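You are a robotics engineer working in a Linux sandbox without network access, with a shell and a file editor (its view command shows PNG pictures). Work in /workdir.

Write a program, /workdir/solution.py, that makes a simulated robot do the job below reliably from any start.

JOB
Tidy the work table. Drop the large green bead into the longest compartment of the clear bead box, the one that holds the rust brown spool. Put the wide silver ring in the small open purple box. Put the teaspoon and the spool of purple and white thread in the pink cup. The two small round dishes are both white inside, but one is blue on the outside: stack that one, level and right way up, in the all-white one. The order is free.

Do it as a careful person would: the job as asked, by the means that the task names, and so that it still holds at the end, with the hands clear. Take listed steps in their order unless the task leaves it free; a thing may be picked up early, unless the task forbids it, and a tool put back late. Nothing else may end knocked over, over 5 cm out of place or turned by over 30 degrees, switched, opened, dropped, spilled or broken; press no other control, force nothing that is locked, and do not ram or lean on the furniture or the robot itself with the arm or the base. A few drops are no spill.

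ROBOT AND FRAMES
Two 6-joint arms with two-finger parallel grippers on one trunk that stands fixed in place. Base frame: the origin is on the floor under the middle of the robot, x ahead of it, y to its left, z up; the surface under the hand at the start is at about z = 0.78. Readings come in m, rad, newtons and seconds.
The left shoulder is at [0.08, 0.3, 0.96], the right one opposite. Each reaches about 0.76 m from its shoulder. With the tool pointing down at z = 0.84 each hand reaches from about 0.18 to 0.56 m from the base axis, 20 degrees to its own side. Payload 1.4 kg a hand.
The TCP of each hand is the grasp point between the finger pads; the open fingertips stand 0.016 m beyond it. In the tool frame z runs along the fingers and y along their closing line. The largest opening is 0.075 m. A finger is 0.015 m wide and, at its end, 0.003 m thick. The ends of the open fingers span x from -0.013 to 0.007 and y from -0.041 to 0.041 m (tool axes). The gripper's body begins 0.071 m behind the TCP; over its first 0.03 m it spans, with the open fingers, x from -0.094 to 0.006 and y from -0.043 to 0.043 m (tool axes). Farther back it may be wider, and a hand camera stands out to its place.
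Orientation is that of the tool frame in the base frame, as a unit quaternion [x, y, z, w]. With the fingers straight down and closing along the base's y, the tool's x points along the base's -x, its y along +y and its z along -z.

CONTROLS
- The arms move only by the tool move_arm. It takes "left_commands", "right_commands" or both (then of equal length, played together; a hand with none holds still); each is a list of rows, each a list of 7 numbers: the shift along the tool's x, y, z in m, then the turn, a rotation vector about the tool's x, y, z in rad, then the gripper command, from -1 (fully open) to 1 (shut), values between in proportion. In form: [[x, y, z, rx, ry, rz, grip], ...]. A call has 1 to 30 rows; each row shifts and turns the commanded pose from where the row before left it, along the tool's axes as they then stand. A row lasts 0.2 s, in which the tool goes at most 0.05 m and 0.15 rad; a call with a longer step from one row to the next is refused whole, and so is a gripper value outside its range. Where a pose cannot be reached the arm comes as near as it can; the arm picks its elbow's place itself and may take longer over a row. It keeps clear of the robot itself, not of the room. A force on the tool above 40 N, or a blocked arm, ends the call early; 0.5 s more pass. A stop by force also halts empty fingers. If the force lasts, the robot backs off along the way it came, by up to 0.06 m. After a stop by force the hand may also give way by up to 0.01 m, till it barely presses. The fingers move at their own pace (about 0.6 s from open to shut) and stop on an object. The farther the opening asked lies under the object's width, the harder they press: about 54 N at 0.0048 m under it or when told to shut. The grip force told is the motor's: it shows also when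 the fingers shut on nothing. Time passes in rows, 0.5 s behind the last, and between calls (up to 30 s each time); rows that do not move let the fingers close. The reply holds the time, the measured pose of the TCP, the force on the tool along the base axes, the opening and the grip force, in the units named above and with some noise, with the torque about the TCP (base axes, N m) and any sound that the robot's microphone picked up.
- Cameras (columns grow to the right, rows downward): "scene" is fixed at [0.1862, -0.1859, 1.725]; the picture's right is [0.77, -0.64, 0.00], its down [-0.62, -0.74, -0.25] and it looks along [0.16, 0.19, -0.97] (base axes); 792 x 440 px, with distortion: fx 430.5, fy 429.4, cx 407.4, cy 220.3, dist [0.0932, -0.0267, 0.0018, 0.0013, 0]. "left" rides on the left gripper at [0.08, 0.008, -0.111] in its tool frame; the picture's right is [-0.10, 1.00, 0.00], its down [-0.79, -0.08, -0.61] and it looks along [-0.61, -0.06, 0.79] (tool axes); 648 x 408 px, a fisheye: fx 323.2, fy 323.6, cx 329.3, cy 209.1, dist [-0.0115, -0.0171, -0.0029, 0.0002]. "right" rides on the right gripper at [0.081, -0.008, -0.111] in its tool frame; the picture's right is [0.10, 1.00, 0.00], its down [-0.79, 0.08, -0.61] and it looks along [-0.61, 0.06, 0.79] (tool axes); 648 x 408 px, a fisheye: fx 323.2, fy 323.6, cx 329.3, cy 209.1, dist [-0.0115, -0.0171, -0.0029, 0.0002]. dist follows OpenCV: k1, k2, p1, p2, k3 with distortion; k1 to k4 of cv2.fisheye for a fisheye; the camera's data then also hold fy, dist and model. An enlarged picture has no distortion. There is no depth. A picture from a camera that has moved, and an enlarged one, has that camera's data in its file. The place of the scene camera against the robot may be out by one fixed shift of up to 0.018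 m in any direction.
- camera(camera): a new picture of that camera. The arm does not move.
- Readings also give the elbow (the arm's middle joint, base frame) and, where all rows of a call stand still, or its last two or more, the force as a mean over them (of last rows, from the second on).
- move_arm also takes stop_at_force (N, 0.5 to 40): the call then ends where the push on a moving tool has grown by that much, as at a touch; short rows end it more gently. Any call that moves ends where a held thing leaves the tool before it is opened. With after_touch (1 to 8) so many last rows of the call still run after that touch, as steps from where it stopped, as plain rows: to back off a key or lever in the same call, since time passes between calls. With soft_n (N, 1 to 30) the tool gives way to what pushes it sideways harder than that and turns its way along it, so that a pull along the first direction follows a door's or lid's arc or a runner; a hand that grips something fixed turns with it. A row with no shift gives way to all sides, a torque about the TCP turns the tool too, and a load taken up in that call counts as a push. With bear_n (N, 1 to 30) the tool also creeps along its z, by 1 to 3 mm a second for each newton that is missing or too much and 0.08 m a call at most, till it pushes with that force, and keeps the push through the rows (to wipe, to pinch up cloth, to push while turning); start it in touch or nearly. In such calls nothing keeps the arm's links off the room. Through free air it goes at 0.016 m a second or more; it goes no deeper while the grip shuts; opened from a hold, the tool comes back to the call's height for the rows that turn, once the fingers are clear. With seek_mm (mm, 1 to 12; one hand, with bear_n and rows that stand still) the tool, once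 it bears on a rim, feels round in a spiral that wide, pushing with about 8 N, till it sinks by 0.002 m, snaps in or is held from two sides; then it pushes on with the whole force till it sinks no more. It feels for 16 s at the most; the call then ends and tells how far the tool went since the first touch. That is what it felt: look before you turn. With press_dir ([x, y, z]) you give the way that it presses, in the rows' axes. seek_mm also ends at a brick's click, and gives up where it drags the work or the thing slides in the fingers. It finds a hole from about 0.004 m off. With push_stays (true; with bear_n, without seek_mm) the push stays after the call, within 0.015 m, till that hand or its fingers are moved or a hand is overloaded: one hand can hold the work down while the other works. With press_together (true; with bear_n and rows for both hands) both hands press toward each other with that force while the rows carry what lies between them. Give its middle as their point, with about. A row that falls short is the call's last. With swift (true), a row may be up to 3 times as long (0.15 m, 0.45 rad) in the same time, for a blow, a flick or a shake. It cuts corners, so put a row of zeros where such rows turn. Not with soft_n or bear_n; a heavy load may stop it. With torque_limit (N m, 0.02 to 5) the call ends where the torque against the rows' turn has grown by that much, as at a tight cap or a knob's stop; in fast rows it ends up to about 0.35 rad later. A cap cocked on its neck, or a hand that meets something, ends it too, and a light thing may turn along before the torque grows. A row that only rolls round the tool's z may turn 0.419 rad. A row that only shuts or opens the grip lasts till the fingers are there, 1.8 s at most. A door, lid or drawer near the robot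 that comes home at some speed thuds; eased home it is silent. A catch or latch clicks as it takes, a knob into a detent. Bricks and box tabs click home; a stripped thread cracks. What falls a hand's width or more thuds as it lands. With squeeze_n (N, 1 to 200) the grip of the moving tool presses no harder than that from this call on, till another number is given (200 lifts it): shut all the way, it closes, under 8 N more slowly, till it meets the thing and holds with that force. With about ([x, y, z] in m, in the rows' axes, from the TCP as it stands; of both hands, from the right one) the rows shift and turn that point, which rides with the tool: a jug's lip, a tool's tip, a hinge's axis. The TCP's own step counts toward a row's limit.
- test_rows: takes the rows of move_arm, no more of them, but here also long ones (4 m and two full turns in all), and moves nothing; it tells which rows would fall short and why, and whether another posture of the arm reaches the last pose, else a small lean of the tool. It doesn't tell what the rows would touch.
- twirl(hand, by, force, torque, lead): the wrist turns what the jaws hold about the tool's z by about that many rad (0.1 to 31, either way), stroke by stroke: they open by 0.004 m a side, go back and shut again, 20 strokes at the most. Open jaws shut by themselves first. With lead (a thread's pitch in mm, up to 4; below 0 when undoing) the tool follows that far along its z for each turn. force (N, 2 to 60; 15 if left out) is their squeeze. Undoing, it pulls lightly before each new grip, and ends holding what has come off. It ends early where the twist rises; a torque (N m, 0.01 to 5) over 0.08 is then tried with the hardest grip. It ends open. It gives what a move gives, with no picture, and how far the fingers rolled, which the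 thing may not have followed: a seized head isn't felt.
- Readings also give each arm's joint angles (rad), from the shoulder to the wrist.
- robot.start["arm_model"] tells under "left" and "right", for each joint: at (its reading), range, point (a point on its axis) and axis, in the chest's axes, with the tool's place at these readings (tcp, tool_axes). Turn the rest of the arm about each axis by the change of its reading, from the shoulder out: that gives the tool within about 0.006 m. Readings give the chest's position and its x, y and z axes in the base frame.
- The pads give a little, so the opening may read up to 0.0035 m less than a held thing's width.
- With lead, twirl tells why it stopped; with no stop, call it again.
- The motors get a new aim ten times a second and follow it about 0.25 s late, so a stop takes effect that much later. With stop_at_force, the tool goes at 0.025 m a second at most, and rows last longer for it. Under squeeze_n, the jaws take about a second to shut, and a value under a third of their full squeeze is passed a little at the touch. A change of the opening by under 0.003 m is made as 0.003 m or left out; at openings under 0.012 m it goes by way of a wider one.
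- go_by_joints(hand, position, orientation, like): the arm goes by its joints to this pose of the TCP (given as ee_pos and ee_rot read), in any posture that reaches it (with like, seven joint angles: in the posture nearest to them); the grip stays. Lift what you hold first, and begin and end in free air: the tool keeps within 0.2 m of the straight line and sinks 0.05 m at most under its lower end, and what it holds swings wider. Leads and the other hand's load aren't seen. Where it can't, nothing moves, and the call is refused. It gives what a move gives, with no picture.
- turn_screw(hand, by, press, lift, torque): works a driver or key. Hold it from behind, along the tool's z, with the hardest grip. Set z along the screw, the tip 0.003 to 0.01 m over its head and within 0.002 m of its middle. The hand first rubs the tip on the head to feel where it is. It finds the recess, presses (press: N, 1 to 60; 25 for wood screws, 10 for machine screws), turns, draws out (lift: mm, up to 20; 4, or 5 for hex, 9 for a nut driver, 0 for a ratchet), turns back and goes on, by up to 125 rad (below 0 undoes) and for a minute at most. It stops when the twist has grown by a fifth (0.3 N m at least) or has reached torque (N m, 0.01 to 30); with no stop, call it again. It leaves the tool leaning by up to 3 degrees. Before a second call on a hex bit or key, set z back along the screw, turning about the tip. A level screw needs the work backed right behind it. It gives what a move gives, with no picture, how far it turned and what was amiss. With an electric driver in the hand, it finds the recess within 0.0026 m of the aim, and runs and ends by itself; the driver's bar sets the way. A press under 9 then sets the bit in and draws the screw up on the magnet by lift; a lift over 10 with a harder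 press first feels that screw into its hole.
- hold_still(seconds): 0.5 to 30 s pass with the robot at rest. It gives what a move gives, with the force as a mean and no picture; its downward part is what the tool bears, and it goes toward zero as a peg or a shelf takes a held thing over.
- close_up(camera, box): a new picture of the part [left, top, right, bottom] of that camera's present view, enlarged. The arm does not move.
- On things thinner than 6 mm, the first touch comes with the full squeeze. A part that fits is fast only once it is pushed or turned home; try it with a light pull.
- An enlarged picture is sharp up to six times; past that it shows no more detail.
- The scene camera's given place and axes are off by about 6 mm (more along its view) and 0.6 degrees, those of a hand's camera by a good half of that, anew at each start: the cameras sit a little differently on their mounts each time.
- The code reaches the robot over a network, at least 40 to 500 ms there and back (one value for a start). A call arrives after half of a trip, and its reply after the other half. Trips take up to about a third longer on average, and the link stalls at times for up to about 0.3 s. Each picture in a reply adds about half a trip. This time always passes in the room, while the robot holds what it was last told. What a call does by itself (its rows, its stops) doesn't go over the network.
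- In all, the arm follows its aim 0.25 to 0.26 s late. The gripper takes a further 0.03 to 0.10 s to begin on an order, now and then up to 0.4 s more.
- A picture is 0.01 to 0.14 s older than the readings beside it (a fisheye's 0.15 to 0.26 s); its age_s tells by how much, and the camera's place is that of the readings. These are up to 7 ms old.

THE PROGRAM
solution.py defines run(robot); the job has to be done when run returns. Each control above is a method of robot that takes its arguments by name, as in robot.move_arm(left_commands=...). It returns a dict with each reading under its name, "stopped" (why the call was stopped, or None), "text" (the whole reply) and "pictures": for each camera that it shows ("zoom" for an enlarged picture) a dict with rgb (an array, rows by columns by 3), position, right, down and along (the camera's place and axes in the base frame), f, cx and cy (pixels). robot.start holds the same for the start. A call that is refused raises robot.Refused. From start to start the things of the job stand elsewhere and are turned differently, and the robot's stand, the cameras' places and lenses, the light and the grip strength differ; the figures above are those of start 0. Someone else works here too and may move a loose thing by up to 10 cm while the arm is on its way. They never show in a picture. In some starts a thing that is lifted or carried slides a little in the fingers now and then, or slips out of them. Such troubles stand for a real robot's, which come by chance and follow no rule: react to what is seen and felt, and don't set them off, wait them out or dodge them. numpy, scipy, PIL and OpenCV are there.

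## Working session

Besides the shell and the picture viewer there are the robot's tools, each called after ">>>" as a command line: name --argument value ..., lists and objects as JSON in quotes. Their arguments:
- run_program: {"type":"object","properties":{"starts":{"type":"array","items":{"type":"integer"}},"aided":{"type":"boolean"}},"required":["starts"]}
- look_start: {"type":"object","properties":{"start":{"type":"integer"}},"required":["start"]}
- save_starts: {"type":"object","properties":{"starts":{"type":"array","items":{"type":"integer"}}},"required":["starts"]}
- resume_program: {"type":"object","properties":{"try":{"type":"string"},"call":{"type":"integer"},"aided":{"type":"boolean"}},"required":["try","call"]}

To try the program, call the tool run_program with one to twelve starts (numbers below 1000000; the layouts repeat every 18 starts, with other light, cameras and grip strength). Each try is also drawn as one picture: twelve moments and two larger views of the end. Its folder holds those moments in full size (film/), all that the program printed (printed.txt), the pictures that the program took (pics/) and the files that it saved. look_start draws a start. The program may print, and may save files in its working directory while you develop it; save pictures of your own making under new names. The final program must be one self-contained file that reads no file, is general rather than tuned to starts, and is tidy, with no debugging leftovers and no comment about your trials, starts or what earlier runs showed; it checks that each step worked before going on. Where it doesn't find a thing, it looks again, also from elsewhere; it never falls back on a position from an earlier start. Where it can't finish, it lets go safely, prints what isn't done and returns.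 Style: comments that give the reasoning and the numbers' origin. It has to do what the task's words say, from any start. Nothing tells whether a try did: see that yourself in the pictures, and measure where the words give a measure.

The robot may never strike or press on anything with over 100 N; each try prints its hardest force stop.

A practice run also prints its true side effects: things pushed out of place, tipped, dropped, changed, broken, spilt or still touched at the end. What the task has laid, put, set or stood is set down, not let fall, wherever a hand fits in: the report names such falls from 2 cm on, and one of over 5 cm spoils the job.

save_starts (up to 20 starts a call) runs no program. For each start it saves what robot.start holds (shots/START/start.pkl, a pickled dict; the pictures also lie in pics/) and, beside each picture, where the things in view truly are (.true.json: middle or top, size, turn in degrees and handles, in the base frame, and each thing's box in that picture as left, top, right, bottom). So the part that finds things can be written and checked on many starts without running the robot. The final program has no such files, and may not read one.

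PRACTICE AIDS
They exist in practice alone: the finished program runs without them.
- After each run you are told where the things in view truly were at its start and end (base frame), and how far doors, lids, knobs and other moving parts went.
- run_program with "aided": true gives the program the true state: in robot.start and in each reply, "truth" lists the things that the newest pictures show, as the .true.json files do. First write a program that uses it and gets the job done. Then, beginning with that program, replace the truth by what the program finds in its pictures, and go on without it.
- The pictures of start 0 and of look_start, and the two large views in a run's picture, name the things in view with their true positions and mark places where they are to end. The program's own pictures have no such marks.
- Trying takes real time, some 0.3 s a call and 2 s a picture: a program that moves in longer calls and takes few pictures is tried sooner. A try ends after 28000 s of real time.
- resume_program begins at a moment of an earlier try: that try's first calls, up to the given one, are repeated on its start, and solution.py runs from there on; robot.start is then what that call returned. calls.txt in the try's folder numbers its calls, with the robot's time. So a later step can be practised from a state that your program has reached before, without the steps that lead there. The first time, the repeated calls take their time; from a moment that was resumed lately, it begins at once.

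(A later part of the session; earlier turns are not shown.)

```bash
cd /workdir; cat build.sh dev/full.py dev/log.py; cat tv.sh show.py off.py plan_test.py ed.py; ls runs
```

```text
#!/bin/bash
# usage: build.sh [dev tail]   -> solution.py
cd /workdir
cat src/a_base.py src/b_view.py $(ls src/[c-j]_*.py 2>/dev/null) > solution.py
if [ -n "$1" ]; then cat dev/log.py "$@" >> solution.py; fi
python3 -m py_compile solution.py && wc -l solution.py
TRACE = open('trace.txt', 'w')
NAMES={'large green ceramic bead':'bead','wide silver ring':'ring','flat bracelet box':'purple box','long cell of the bead box':'bead box','bead spoon':'spoon','weighing cup':'cup','spool of purple and white waxed thread':'spool','dish for finished pieces':'blue dish','trinket dish':'white dish'}
DEV = {}
def tr(*a):
    R = DEV['R']; t = next((l[3]['t'] for l in LOG[::-1] if l[0] != 'note' and 't' in l[3]), 0)
    pics = sum(l[0] == 'camera' for l in LOG)
    print('%3d p%d %5.1f' % (R.n, pics, t), *a, file=TRACE, flush=True)
def mm(v): return '(' + ' '.join('%.1f' % (1000 * x) for x in v) + ')'
def vs_truth(th):
    T = {NAMES.get(k): v for k, v in DEV['R'].truth.items()}
    p = th.at(np.array([0, CELL_Y, 0])) if th.name == 'bead box' else th.middle
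    s = '%s %s c%.2f s%.2f' % (th.name, p.round(3), th.contrast, th.seen)
    if th.name in T:
        t = T[th.name]; P = th.shape.period
        s += ' err' + mm(p - np.array(t.get('centre') or t['top']))
        if P: s += ' %.0f' % np.degrees((heading_of(th.axes[:, 0]) - rad(t['yaw']) + P / 2) % P - P / 2)
    return s
def wrap_fn(owner, name, after=None, before=None):
    f = owner[name] if isinstance(owner, dict) else getattr(owner, name)
    def g(*a, **k):
        if before: before(*a, **k)
        t0 = time.process_time()
        try: r = f(*a, **k)
        except Setback as e:
            if not getattr(e, 'told', 0): tr('SETBACK in', name, e); e.told = 1
            raise
        DEV['dt'] = time.process_time() - t0
        if after: after(r, *a, **k)
        return r
    if isinstance(owner, dict): owner[name] = g
    else: setattr(owner, name, g)
def posetext(tcp, axes):
    z = axes[:, 2]
    return '%s h%d t%d camz%+.0f' % (tcp.round(3), np.degrees(heading_of(z)), np.degrees(np.arccos(np.clip(-z[2], -1, 1))), 1000 * (axes @ CAMERA_SEAT)[2])
def snap(bench):
    return dict(things={n: (t.position, t.axes) for n, t in bench.things.items()},
                held={a.name: (a.held.name, a.held.position, a.held.axes) for a in bench.arms if a.held})
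def after_survey(r, b):
    for th in b.things.values(): tr('survey', vs_truth(th))
    pickle.dump(dict(cal=[(a.offsets, a.mount, a.kin.shift) for a in b.arms], slabs=[s and vars(s) for s in (b.mat, b.scale)], clutter=b.clutter.astype(np.float32), **snap(b)), open('bench.pkl', 'wb'))
G = globals()
wrap_fn(Bench, '__init__', lambda r, b, robot: DEV.update(B=b))
wrap_fn(Bench, 'survey', after_survey)
wrap_fn(Bench, 'follow_up', lambda r, b, n, *a, **k: tr('follow_up', r, vs_truth(b.things[n]) if n in b.things else n))
wrap_fn(Bench, 'find_again', None, lambda b, n, *a: tr('find_again', n))
wrap_fn(Bench, 'travel')
wrap_fn(Arm, 'look', lambda r, a: a.grain and (note('play', r.play), tr('  look', a.name[0], mm(a.pose[0] - a.kin.pose(a.read_angles + a.offsets)[0]))), lambda a: note('state', snap(DEV['B'])))
wrap_fn(Arm, 'settle', lambda r, a, *x, **k: tr('  settle', a.name[0], mm(r), 'lead', mm(a.command[0] - a.kin.pose(a.aim)[0]), 'rot', np.degrees(turn_between(a.kin.pose(a.read_angles)[1], a.kin.pose(a.aim)[1])).round(1), 'z%.4f' % a.pose[0][2], 'F', np.round(a.readings[a.name + '_ft_force'])))
wrap_fn(Arm, 'set_opening', lambda r, a, *x, **k: tr('  opening', a.name[0], x, a.opening, a.readings[a.name + '_grip_force'], a.pose[0].round(4)))
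wrap_fn(G, 'plan_grasp', lambda r, b, j, *a: tr('GRASP', j.name, r[0].name, posetext(r[1].tcps, r[1].axes), 'cpu%.0f' % DEV['dt']))
def after_place(r, b, arm, j, held, *a):
    if arm.held is held and r[1] is not None:
        th = held.out_of(r[1].tcps, r[1].axes)
        tr('PLACE', j.name, '%.0f' % r[0], posetext(r[1].tcps, r[1].axes), 'low%.3f' % th.at(th.shape.points)[:, 2].min(), 'held', mm(held.middle), held.axes[:, 0].round(2), held.axes[:, 2].round(2), 'c%.2f' % held.contrast, 'open', arm.opening, vs_truth(arm.carried()).split('err')[-1])
wrap_fn(G, 'plan_place', after_place)
wrap_fn(G, 'is_done', lambda r, b, j: tr('DONE', j.name, r, vs_truth(b.things[j.name]) if j.name in b.things else ''))
for n_ in ('take', 'put'): wrap_fn(G, n_)
_run = run
def run(robot):
    def body(R):
        DEV['R'] = R; _run(R)
    dev_run(robot, body)

def DEVLOOK(bench, arm, job):
    arm.look()
    if len(job.slides): bench.look(bench.other(arm))
    tr('RELEASE', vs_truth(arm.carried()), 'tilt', DEV['R'].truth.get({v: k for k, v in NAMES.items()}[job.name], {}).get('tilt'))
wrap_fn(Bench, 'notice_changes', lambda r, b, *a: [tr('NOTICED', vs_truth(t)) for n, t in b.things.items() if t is not DEV['nb'].get(n)], lambda b, *a: DEV.update(nb=dict(b.things)))


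# ---- development only
import pickle, time, traceback
LOG = []
class Logged:
    def __init__(s, robot):
        s._r = robot; s.start = robot.start; s.Refused = robot.Refused; s.n = 0; s.truth = {}
        s.note_truth(robot.start)
        LOG.append(('start', 0, {}, s.strip(robot.start)))
    def note_truth(s, r):
        t = r.get('truth')
        if t:
            for k in (t['things'] if isinstance(t, dict) and 'things' in t else t):
                if isinstance(k, dict): s.truth[k['name']] = k
    def strip(s, r):
        d = {k: v for k, v in r.items() if k not in ('pictures',)}
        d['pictures'] = {c: {k: v for k, v in p.items() if k != 'rgb'} for c, p in r.get('pictures', {}).items()}
        return d
    def __getattr__(s, name):
        f = getattr(s._r, name)
        def call(**kw):
            r = f(**kw); s.n += 1; s.note_truth(r)
            LOG.append((name, s.n, kw, s.strip(r)))
            return r
        return call
def note(*a):
    LOG.append(('note', 0, {}, a))
def dev_run(robot, body):
    R = Logged(robot); t0 = time.process_time()
    try: body(R)
    except Exception: print(traceback.format_exc()[-900:])
    finally:
        pickle.dump(LOG, open('log.pkl', 'wb')); print('calls', R.n, 'cpu %.0f' % (time.process_time() - t0))
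#!/bin/bash
# tv.sh run [from] [to]  compact trace
f=$(ls runs/$1*/trace.txt | head -1)
sed -n "/${2:-GRASP}/,/${3:-zzzz}/p" $f | grep -v -E "  settle|  look|  opening . \(0.0[1-7]" | cut -c1-${W:-190}
"""show.py run out-cols k k k[:colour] ..."""
exec(open('off.py').read())
d=glob.glob('runs/'+sys.argv[1]+'*')[0]; ks=[a.split(':') for a in sys.argv[3:]]
B,V=replay(d,0,[int(k[0]) for k in ks]); ims=[]
for k in ks:
    v=V[int(k[0])]
    if len(k)==1: ims.append(draw(v,[*v.things.values(),*v.held.values()]))
    elif k[1]=='raw': ims.append(bgr(v))
    elif k[1]=='c': ims.append(classpic(v))
    else: ims.append(cv2.cvtColor((np.clip(v.colour(k[1]),0,1)*v.clear*255).astype(np.uint8),cv2.COLOR_GRAY2BGR))
mont(ims,int(sys.argv[2]),'v/s.png',1 if int(sys.argv[2])<3 else 0.75,sys.argv[3:])
"""offline: load a logged run and rebuild arms/views"""
import pickle, glob, sys, time, cv2, numpy as np
from mont import mont
def source():
    return ''.join(open(f).read() for f in sorted(glob.glob('/workdir/src/[a-j]_*.py')))
exec(compile(source(),'sol','exec'))
NAMES={'large green ceramic bead':'bead','wide silver ring':'ring','flat bracelet box':'box','long cell of the bead box':'cell','bead spoon':'spoon','weighing cup':'cup','spool of purple and white waxed thread':'spool','dish for finished pieces':'blue','trinket dish':'white'}
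class Fake:
    class Refused(Exception): pass
    def __init__(s,st): s.start=st
def truth_of(r):
    t=r.get('truth') or []
    if isinstance(t,dict): t=t.get('things',t)
    return {NAMES.get(k['name'],k['name']):k for k in t}
def load_run(d,limit=None):
    log=pickle.load(open(d+'/log.pkl','rb')); rd=dict(log[0][3]); rb=Fake(log[0][3])
    arms={n:Arm(rb,n,rd) for n in('left','right')}; views=[]; T=truth_of(log[0][3])
    files=sorted(f for f in glob.glob(d+'/pics/*.png') if not f.split('/')[-1].startswith('000') and not f.endswith('scene.png') and not f.endswith('zoom.png'))
    k=0
    for name,n,kw,r in log[1:]:
        if name=='note': continue
        if name=='camera':
            c=kw['camera']
            if c=='scene': continue
            p=dict(r['pictures'][c]); p['rgb']=cv2.imread(files[k])[...,::-1].copy()
            v=View(arms[c],p); v.file=files[k]; v.n=n; k+=1; T.update(truth_of(r)); v.truth=dict(T); views.append(v)
            if limit and k>=limit: break
        elif name in('move_arm','hold_still'): rd.update(r)
    return log,list(arms.values()),views,T
def pos(t): return np.array(t.get('centre') or t['top'])
def bgr(v): return np.ascontiguousarray(v.rgb[...,::-1])

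def calibrated(d):
    import os
    log,arms,views,T=load_run(d,22); f=d+'/cal.pkl'
    if not os.path.exists(f):
        calibrate(arms,views); pickle.dump(([(a.offsets,a.mount,a.kin.shift) for a in arms],[v.play for v in views]),open(f,'wb'))
    A,P=pickle.load(open(f,'rb'))
    for a,x in zip(arms,A): a.offsets,a.mount,a.kin.shift=x
    for v,p in zip(views,P): v.play=p; v.place()
    return log,arms,views,T
PAL=dict(wood=(60,110,140),white=(255,255,255),green=(0,255,0),pink=(190,160,255),mat=(160,0,160),rust=(0,60,255),purple=(200,0,80),thread=(255,200,0),navy=(255,0,0),yellow=(0,255,255),black=(40,40,40))
def classpic(v):
    return (np.clip(sum(v.colour(k)[...,None]*np.float32(c) for k,c in PAL.items()),0,255)*v.clear[...,None]).astype(np.uint8)

TN={'bead':'bead','ring':'ring','purple box':'box','cup':'cup','spool':'spool','spoon':'spoon','white dish':'white','blue dish':'blue','bead box':'cell'}
def err(th,T):
    t=T[TN[th.name]]; p=th.at(np.array([0,CELL_Y,0])) if th.name=='bead box' else th.middle
    e=(p-pos(t))*1000; e[2]=(th.position[2]-(t['foot_top_z'][0] if 'foot_top_z' in t else .784))*1000
    P=th.shape.period; dy=np.degrees((heading_of(th.axes[:,0])-rad(t['yaw'])+P/2)%P-P/2) if P else 0
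    return '(%.1f %.1f %.1f|%.0f c%.2f s%.2f)'%(*e,dy,th.contrast,th.seen)
def draw(v,things,im=None):
    im=bgr(v) if im is None else im
    for th in things:
        for c in th.shape.layers:
            for s_,o in th.outlines(v,c): cv2.polylines(im,[np.round(o*8).astype(np.int32)],True,(0,0,255),1,cv2.LINE_AA,3)
    return im

def bench_of(d):
    log,arms,views,T=calibrated(d); B=Bench(arms[0].robot); B.arms=arms
    for a in arms:
        q=posture(a,*PARKED); a.aim=q-a.zeros; a.readings[a.name+'_joint angles']=np.insert(a.aim,2,0)
    B.take_stock(views)
    return B,views,T
def clutter_pic(B):
    h=(B.clutter<0).sum(2); im=cv2.applyColorMap((h*20).clip(0,255).astype(np.uint8),cv2.COLORMAP_JET); im[h==0]=255
    im=cv2.resize(im,None,fx=6,fy=6,interpolation=cv2.INTER_NEAREST)
    for th in B.things.values():
        p=(th.at(th.shape.points)[:,:2]-REACH_LOW)/VOXEL*6+3; cv2.polylines(im,[cv2.convexHull(p[:,::-1].astype(np.int32))],True,(0,0,0))
    return im

def replay(d,first=22,only=None):
    """bench with the run's calibration; views[k] (k = picture number p) carry .things/.held/.truth as they were"""
    log=pickle.load(open(d+'/log.pkl','rb')); S=pickle.load(open(d+'/bench.pkl','rb')); B=Bench(Fake(log[0][3])); rd=B.arms[0].readings
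    arms={a.name:a for a in B.arms}
    for a,x in zip(B.arms,S['cal']): a.offsets,a.mount,a.kin.shift=x
    B.mat,B.scale=[mkslab(x) for x in S.get('slabs',(None,None))]; B.clutter=S['clutter']; B.things={n:Thing(n,*v) for n,v in S['things'].items()}
    files=sorted(f for f in glob.glob(d+'/pics/*.png') if not f.split('/')[-1].startswith('000') and not f.endswith('scene.png') and not f.endswith('zoom.png'))
    k=0; views={}; T=truth_of(log[0][3]); st=None
    for name,n,kw,r in log[1:]:
        if name=='note':
            if r[0]=='state': st=r[1]
            if r[0]=='play' and k in views:
                v=views[k]; v.play=r[1]; v.place(); v.arm.play=r[1]; v.held={x[0]:Thing(*x).out_of(*arms[a].pose) for a,x in st['held'].items()}
            if r[0]=='play': arms[c].play=r[1]
        elif name=='camera':
            c=kw['camera']; T.update(truth_of(r)); k+=1
            if (k>first and (only is None or k in only)) or arms[c].wood is None:
                p=dict(r['pictures'][c]); p['rgb']=cv2.imread(files[k-1])[...,::-1].copy()
                v=View(arms[c],p); v.file=files[k-1]; v.n=n; v.k=k; v.truth=dict(T)
                v.things={n:Thing(n,*x) for n,x in st['things'].items()}
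                v.held={x[0]:Thing(*x).out_of(*arms[a].pose) for a,x in st['held'].items()}
                v.held_own={x[0]:(arms[a],arms[a].pose,Thing(*x)) for a,x in st['held'].items()}
                v.readings=dict(rd)
                if k>first: views[k]=v
        elif name in('move_arm','hold_still'): rd.update(r)
    return B,views
def crop(im,c,h=100,s=2):
    x,y=map(int,c); im=cv2.copyMakeBorder(im,h,h,h,h,0); x=min(max(x,0),im.shape[1]-2*h); y=min(max(y,0),im.shape[0]-2*h)
    return cv2.resize(im[y:y+2*h,x:x+2*h],None,fx=s,fy=s,interpolation=cv2.INTER_CUBIC)

def mkslab(x):
    if x is None: return None
    s=Slab.__new__(Slab); s.__dict__.update(x); return s
exec(open('off.py').read())
from common import load
import copy
def describe(arm,o):
    z=o.axes[:,2]; q=arm.kin.solve(o.tcps,o.axes); f,r=B.clearances(arm,q[None],0.03 if not hasattr(describe,'op') else describe.op,describe.skip)
    return 'z%.3f h%d t%d camz%+.0f sl%.2f f%.0f r%.0f'%(o.tcps[2],np.degrees(heading_of(z)),np.degrees(np.arccos(np.clip(-z[2],-1,1))),1000*(o.axes@CAMERA_SEAT)[2],arm.slack(q),f[0]*1e3,r[0]*1e3)
def make(i):
    s,TT=load(i); T={}
    for c in TT: T.update({NAMES.get(k,k):v for k,v in TT[c].items()})
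    B=Bench(Fake(s))
    for a in B.arms:
        q=posture(a,*PARKED); a.aim=q-a.zeros; a.readings[a.name+'_joint angles']=np.insert(a.aim,2,0)
    for n,k in TN.items():
        t=T[k]; p=pos(t).copy(); p[2]=t['foot_top_z'][0] if 'foot_top_z' in t else .784; R=turn(rad(t['yaw'])*UP) if SHAPES[n].period else np.eye(3)
        if n=='bead box': p=p-R@[0,CELL_Y,0]
        B.things[n]=Thing(n,p,R)
    c=B.things['blue dish'].position; B.scale=mkslab(dict(middle=c+[-.018,0,.0005],half=np.array([.11,.085]),axes=np.eye(3)))
    lp=plane_points(REACH_LOW,REACH_HIGH,VOXEL,TABLE); P=lp[:,:,None]+np.arange(0,.18,VOXEL)[:,None]*UP-c*[1,1,0]
    taken=((np.hypot(P[...,0]-.03,P[...,1]+.205)<.076)&(P[...,2]<.9))|((abs(P[...,0]+.06)<.035)&(abs(P[...,1]+.205)<.04)&(P[...,2]<.84))
    B.clutter=distance_transform_edt(~taken)*VOXEL-VOXEL/2
    return B
for i in map(int,sys.argv[2:]):
    B=make(i)
    for job in JOBS:
        t=time.time()
        if job.name[:3] not in sys.argv[1] and sys.argv[1]!='all':
            if job.name=='spool':
                R=turn([0,-np.pi/2,0]); B.things['spool']=Thing('spool',B.things['cup'].at(np.array([.0,0,CUP_FLOOR+SPOOL_HALF]))-R@SHAPES['spool'].middle,R)
            elif job.name!='spoon': B.things.pop(job.name)
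            continue
        try: arm,g=plan_grasp(B,job)
        except Setback as e: print(i,e); continue
        held=B.things[job.name].into(g.tcps,g.axes); sc,p=plan_place(B,arm,job,held)
        describe.skip=(job.name,); describe.op=job.opening; a=describe(arm,g); describe.op=job.width[1]+.006
        th=held.out_of(p.tcps,p.axes); low=th.at(th.shape.points)[:,2].min()
        print(i,job.name[:5],arm.name[0],a,'->',describe(arm,p),'low%.3f sc%.0f %.0fs'%(low,sc,time.time()-t))
        B.things.pop(job.name)
        if job.name=='spool':
            R=turn([0,-np.pi/2,0]); B.things['spool']=Thing('spool',B.things['cup'].at(np.array([.0,0,CUP_FLOOR+SPOOL_HALF]))-R@SHAPES['spool'].middle,R)
def sub(f,a,b,n=1):
    f='/workdir/'+f; s=open(f).read(); assert s.count(a)==n,(f,a,s.count(a)); open(f,'w').write(s.replace(a,b))
def between(f,a,b,new):
    f='/workdir/'+f; s=open(f).read(); i=s.index(a); j=s.index(b,i) if b else len(s); open(f,'w').write(s[:i]+new+s[j:])
002_start0
003_start15
004_start10
004_start15
004_start2
007_start0
007_start2
007_start7
007_start9
008_start0
009_start0
010_start12
010_start16
010_start2
010_start7
011_start7
012_start7
```

View /workdir/start0/pics/000_scene.png

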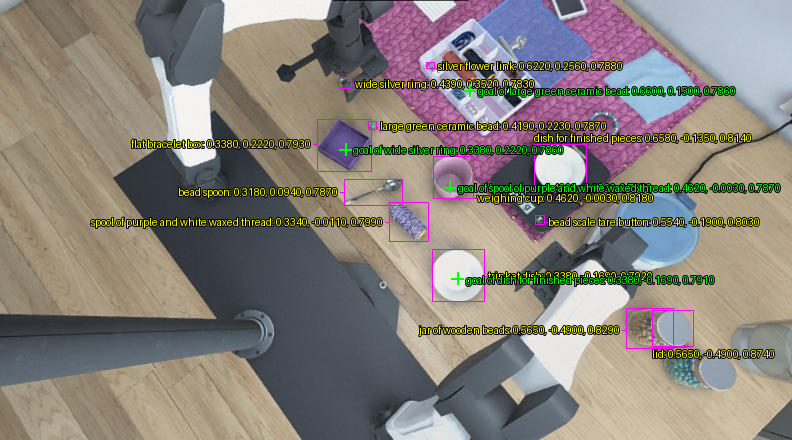

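```bash
cd /workdir; ./tv.sh 010_start16 | head -80; ls runs/010_start16 runs/010_start16/film; cat runs/010_start16/printed.txt
```

```text
 48 p22  81.1 GRASP bead right [ 0.384 -0.017  0.797] h0 t0 camz+111 cpu22
 51 p23 117.8 follow_up True bead [ 0.383 -0.015  0.787] c0.97 s1.00 err(-0.2 0.9 0.0)
 57 p24 124.5 follow_up True bead [ 0.383 -0.015  0.787] c0.96 s1.00 err(-0.4 0.6 0.0)
 65 p24 134.9   opening r (0.0, 25) 0.0171 23.9 [ 0.3835 -0.0182  0.7959]
 66 p24 137.1 PLACE bead -9 [ 0.604 -0.019  0.828] h45 t41 camz+44 low0.814 held (-2.2 -0.0 8.9) [ 0.5  -0.87  0.  ] [ 0.  0. -1.] c0.00 open 0.0171 (0.5 0.1 1.3)
 70 p25 145.7 follow_up True bead box [0.61  0.05  0.784] c0.77 s0.99 err(-0.5 -0.0 -2.0) 0
 70 p25 145.7 PLACE bead -9 [ 0.604 -0.019  0.828] h45 t41 camz+44 low0.814 held (-2.2 -0.0 8.9) [ 0.5  -0.87  0.  ] [ 0.  0. -1.] c0.00 open 0.0171 (-1.4 -2.3 1.1)
 81 p26 160.4 RELEASE bead [ 0.611 -0.018  0.824] c0.00 s0.00 err(-0.6 -0.8 2.6) tilt 41
 87 p28 172.3 follow_up True bead box [0.61  0.05  0.784] c0.77 s0.99 err(-0.5 -0.0 -2.0) 0
 87 p28 172.3 DONE bead True bead [ 0.618 -0.016  0.793] c0.82 s1.00 err(0.4 0.6 0.0)
 89 p28 181.7 GRASP ring left [0.322 0.169 0.797] h-45 t12 camz+92 cpu4
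 92 p29 190.3 follow_up True ring [0.325 0.167 0.784] c0.77 s1.00 err(0.6 0.4 1.5)
 96 p30 194.9 follow_up True ring [0.324 0.167 0.784] c0.72 s1.00 err(0.5 0.1 1.5)
100 p30 201.2   opening l (0.0, 25) 0.0269 25.3 [0.3241 0.1691 0.7976]
101 p30 203.5 PLACE ring -4 [0.243 0.177 0.806] h0 t0 camz+111 low0.788 held (-0.1 -0.0 13.4) [-0.69  0.71  0.15] [-0.21 -0.   -0.98] c0.00 open 0.0266 (0.7 -0.7 4.0)
103 p31 206.3 follow_up True purple box [0.243 0.176 0.793] c0.81 s0.91 err(-0.7 0.1 0.0) -0
103 p31 206.3 PLACE ring -4 [0.243 0.176 0.806] h0 t0 camz+111 low0.788 held (-0.1 -0.0 13.4) [-0.69  0.71  0.15] [-0.21 -0.   -0.98] c0.00 open 0.0266 (-0.4 -1.4 3.6)
111 p32 217.0 RELEASE ring [0.245 0.176 0.794] c0.00 s0.00 err(-0.3 -2.3 4.3) tilt 14
117 p34 225.9 follow_up True purple box [0.243 0.177 0.793] c0.79 s1.00 err(-1.0 0.8 0.0) -0
117 p34 225.9 DONE ring True ring [0.245 0.179 0.788] c0.61 s1.00 err(-0.4 1.2 1.5)
118 p34 231.2 GRASP blue dish right [ 0.552 -0.253  0.83 ] h22 t48 camz+74 cpu0
121 p35 235.7 follow_up True blue dish [ 0.605 -0.235  0.828] c0.83 s0.95 err(-2.5 -0.3 14.5)
127 p36 242.3 follow_up True blue dish [ 0.607 -0.239  0.828] c0.72 s0.86 err(-1.2 -3.5 14.5)
132 p36 249.0   opening r (0.0, 45) 0.0018 52.3 [ 0.5554 -0.2561  0.8319]
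133 p36 250.8 PLACE blue dish 6 [ 0.263 -0.318  0.821] h97 t48 camz+74 low0.818 held (-4.0 35.2 44.3) [-0.38  0.62  0.69] [-0.    0.74 -0.67] c0.00 open 0.0018 (0.1 -5.5 16.8)
134 p36 252.8 SETBACK in travel the right arm was stopped: stopped in row 4 (right hand): the held thing left the tool; the commanded pose is now the measured one
135 p36 253.8 find_again blue dish
140 p38 265.4 follow_up True blue dish [ 0.613 -0.236  0.828] c0.73 s0.98 err(-2.1 0.5 14.5)
141 p38 270.9 GRASP blue dish right [ 0.556 -0.232  0.83 ] h0 t48 camz+74 cpu0
144 p39 275.1 follow_up True blue dish [ 0.612 -0.236  0.828] c0.85 s0.96 err(-3.3 0.1 14.5)
147 p40 278.5 follow_up True blue dish [ 0.613 -0.236  0.828] c0.79 s0.88 err(-2.1 0.4 14.5)
153 p40 285.8   opening r (0.0, 45) 0.0018 51.8 [ 0.558  -0.2309  0.8314]
154 p40 287.7 PLACE blue dish 6 [ 0.263 -0.318  0.821] h97 t48 camz+74 low0.818 held (-4.0 35.6 43.9) [-0.    0.67  0.74] [-0.    0.74 -0.67] c0.00 open 0.0018 (-0.2 -5.8 17.6)
159 p42 302.1 follow_up True white dish [ 0.259 -0.262  0.792] c0.91 s0.90 err(-0.6 0.4 0.0)
160 p42 309.8 PLACE blue dish 5 [ 0.263 -0.322  0.825] h95 t49 camz+75 low0.818 held (-0.7 34.2 50.0) [-0.08  0.66  0.75] [ 0.03  0.75 -0.66] c0.00 open 0.0018 (-0.8 0.2 13.7)
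167 p44 316.7 RELEASE blue dish [ 0.258 -0.259  0.82 ] c0.00 s0.00 err(-0.7 -0.4 14.6) tilt 1
173 p46 328.0 DONE blue dish True blue dish [ 0.257 -0.258  0.818] c0.80 s0.98 err(-0.8 -0.5 15.3)
174 p46 332.3 GRASP spool right [ 0.244 -0.099  0.805] h-88 t27 camz+124 cpu1
177 p47 340.3 follow_up True spool [ 0.258 -0.116  0.799] c0.75 s0.98 err(-1.2 1.4 0.0) -0
183 p48 346.3 follow_up True spool [ 0.258 -0.116  0.799] c0.71 s1.00 err(-0.9 1.1 0.0) -1
189 p48 354.6   opening r (0.0, 25) 0.0 18.1 [ 0.2441 -0.0981  0.8373]
189 p48 354.6 SETBACK in take the spool is not in the fingers
191 p48 358.1 find_again spool
196 p50 369.9 follow_up True spool [ 0.251 -0.124  0.799] c0.85 s0.99 err(-0.4 0.1 0.0) -0
197 p50 373.9 GRASP spool right [ 0.267 -0.14   0.806] h134 t19 camz+132 cpu1
200 p51 378.4 follow_up True spool [ 0.251 -0.124  0.799] c0.81 s1.00 err(0.1 0.1 0.0) -0
204 p52 383.6 follow_up True spool [ 0.251 -0.124  0.799] c0.74 s1.00 err(0.2 0.2 0.0) -0
211 p52 394.0   opening r (0.0, 25) 0.0378 23.4 [ 0.2669 -0.1404  0.811 ]
212 p52 396.2 PLACE spool -3 [ 0.366 -0.104  0.862] h0 t64 camz-23 low0.791 held (17.6 0.0 19.2) [0.94 0.   0.34] [ 0.34 -0.   -0.94] c0.00 open 0.0378 (-0.9 0.4 1.1) 1
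218 p54 409.0 follow_up True cup [ 0.371 -0.102  0.818] c0.91 s1.00 err(-0.3 0.7 -0.5)
218 p54 409.0 PLACE spool -2 [ 0.367 -0.103  0.861] h14 t63 camz-22 low0.787 held (20.4 0.0 19.6) [0.94 0.   0.35] [ 0.35  0.   -0.94] c0.00 open 0.0378 (-1.5 1.9 0.7) 12
229 p56 424.0 RELEASE spool [ 0.378 -0.1    0.835] c0.00 s0.00 err(1.1 5.5 3.0) -1 tilt 85
235 p58 435.3 follow_up True cup [ 0.371 -0.103  0.818] c0.81 s0.74 err(-0.0 0.3 -0.5)
235 p58 435.3 DONE spool True spool [ 0.372 -0.106  0.827] c0.00 s0.00 err(0.2 0.5 -2.2) 83
237 p58 443.0 GRASP spoon right [ 0.225 -0.018  0.795] h84 t37 camz+38 cpu1
240 p59 450.5 follow_up True spoon [0.228 0.015 0.787] c0.76 s1.00 err(-0.4 1.6 0.2) 1
245 p60 456.7 follow_up True spoon [0.228 0.017 0.787] c0.74 s0.99 err(-0.0 3.7 0.2) 1
252 p60 466.2   opening r (0.0, 25) 0.0063 46.7 [ 0.2253 -0.0144  0.7962]
253 p60 468.4 PLACE spoon 2 [ 0.367 -0.089  0.899] h104 t51 camz+131 low0.796 held (-20.3 0.0 27.1) [-0.79 -0.    0.62] [-0.62  0.   -0.79] c0.00 open 0.0063 (0.7 4.5 1.4) 0
258 p62 481.1 follow_up True cup [ 0.369 -0.103  0.818] c0.77 s0.76 err(-2.3 -0.1 -0.5)
258 p62 481.1 PLACE spoon 2 [ 0.365 -0.09   0.899] h104 t51 camz+131 low0.796 held (-20.3 0.0 27.1) [-0.79 -0.    0.62] [-0.62  0.   -0.79] c0.00 open 0.0063 (0.2 -0.2 -1.1) -9
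259 p62 486.5 PLACE spoon 2 [ 0.365 -0.09   0.899] h104 t51 camz+131 low0.796 held (-20.3 0.0 27.1) [-0.79 -0.    0.62] [-0.62  0.   -0.79] c0.00 open 0.0063 (-0.3 -0.1 -1.2) -8
265 p64 495.2 follow_up True cup [ 0.37  -0.103  0.818] c0.77 s0.77 err(-1.4 -0.2 -0.5)
265 p64 495.2 PLACE spoon 2 [ 0.366 -0.09   0.899] h104 t51 camz+131 low0.796 held (-20.3 0.0 27.1) [-0.79 -0.    0.62] [-0.62  0.   -0.79] c0.00 open 0.0063 (-0.6 0.0 -1.8) -4
279 p66 512.3 RELEASE spoon [ 0.362 -0.081  0.87 ] c0.00 s0.00 err(-1.2 0.9 -0.4) -63 tilt 91
285 p68 524.1 follow_up True cup [ 0.371 -0.102  0.818] c0.83 s0.83 err(0.1 0.6 -0.5)
287 p69 528.0 follow_up True cup [ 0.371 -0.102  0.818] c0.79 s0.83 err(0.1 0.5 -0.5)
287 p69 528.0 DONE spoon False spoon [ 0.361 -0.081  0.869] c0.00 s0.00 err(-1.1 -0.2 15.1) 90
287 p69 528.0 find_again spoon
293 p71 542.8 follow_up True spoon [ 0.494 -0.212  0.791] c0.55 s0.68 err(131.5 -130.9 -62.7) -48
294 p71 547.2 SETBACK in plan_grasp no hand can take the spoon to its place from where it lies
294 p71 547.2 find_again spoon
298 p73 553.7 follow_up False spoon [ 0.494 -0.212  0.791] c0.55 s0.68 err(131.5 -130.9 -62.7) -48
300 p74 558.8 follow_up False spoon [ 0.494 -0.212  0.791] c0.55 s0.68 err(131.5 -130.9 -62.7) -48
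312 p79 586.1 SETBACK in plan_grasp no hand can take the spoon to its place from where it lies
312 p79 586.1 find_again spoon
316 p81 595.2 follow_up False spoon [0.714 0.246 0.791] c0.47 s1.00 err(352.2 326.9 -62.7) -152
318 p82 602.6 follow_up False spoon [0.714 0.246 0.791] c0.47 s1.00 err(352.2 326.9 -62.7) -152
339 p92 644.1 SETBACK in find_again the spoon is nowhere to be seen
runs/010_start16:
bench.pkl
calls.txt
film
film.png
log.pkl
pics
printed.txt
solution.py
trace.txt

runs/010_start16/film:
00_0s.png
01_27s.png
02_53s.png
03_77s.png
04_135s.png
05_169s.png
06_215s.png
07_271s.png
08_340s.png
09_427s.png
10_528s.png
11_650s.png
Setback: the right arm was stopped: stopped in row 4 (right hand): the held thing left the tool; the commanded pose is now the measured one.
Setback: the spool is not in the fingers.
The spoon does not rest in the cup.
Setback: no hand can take the spoon to its place from where it lies.
Setback: no hand can take the spoon to its place from where it lies.
Setback: the spoon is nowhere to be seen.
Not done: ['spoon']
calls 340 cpu 134
```

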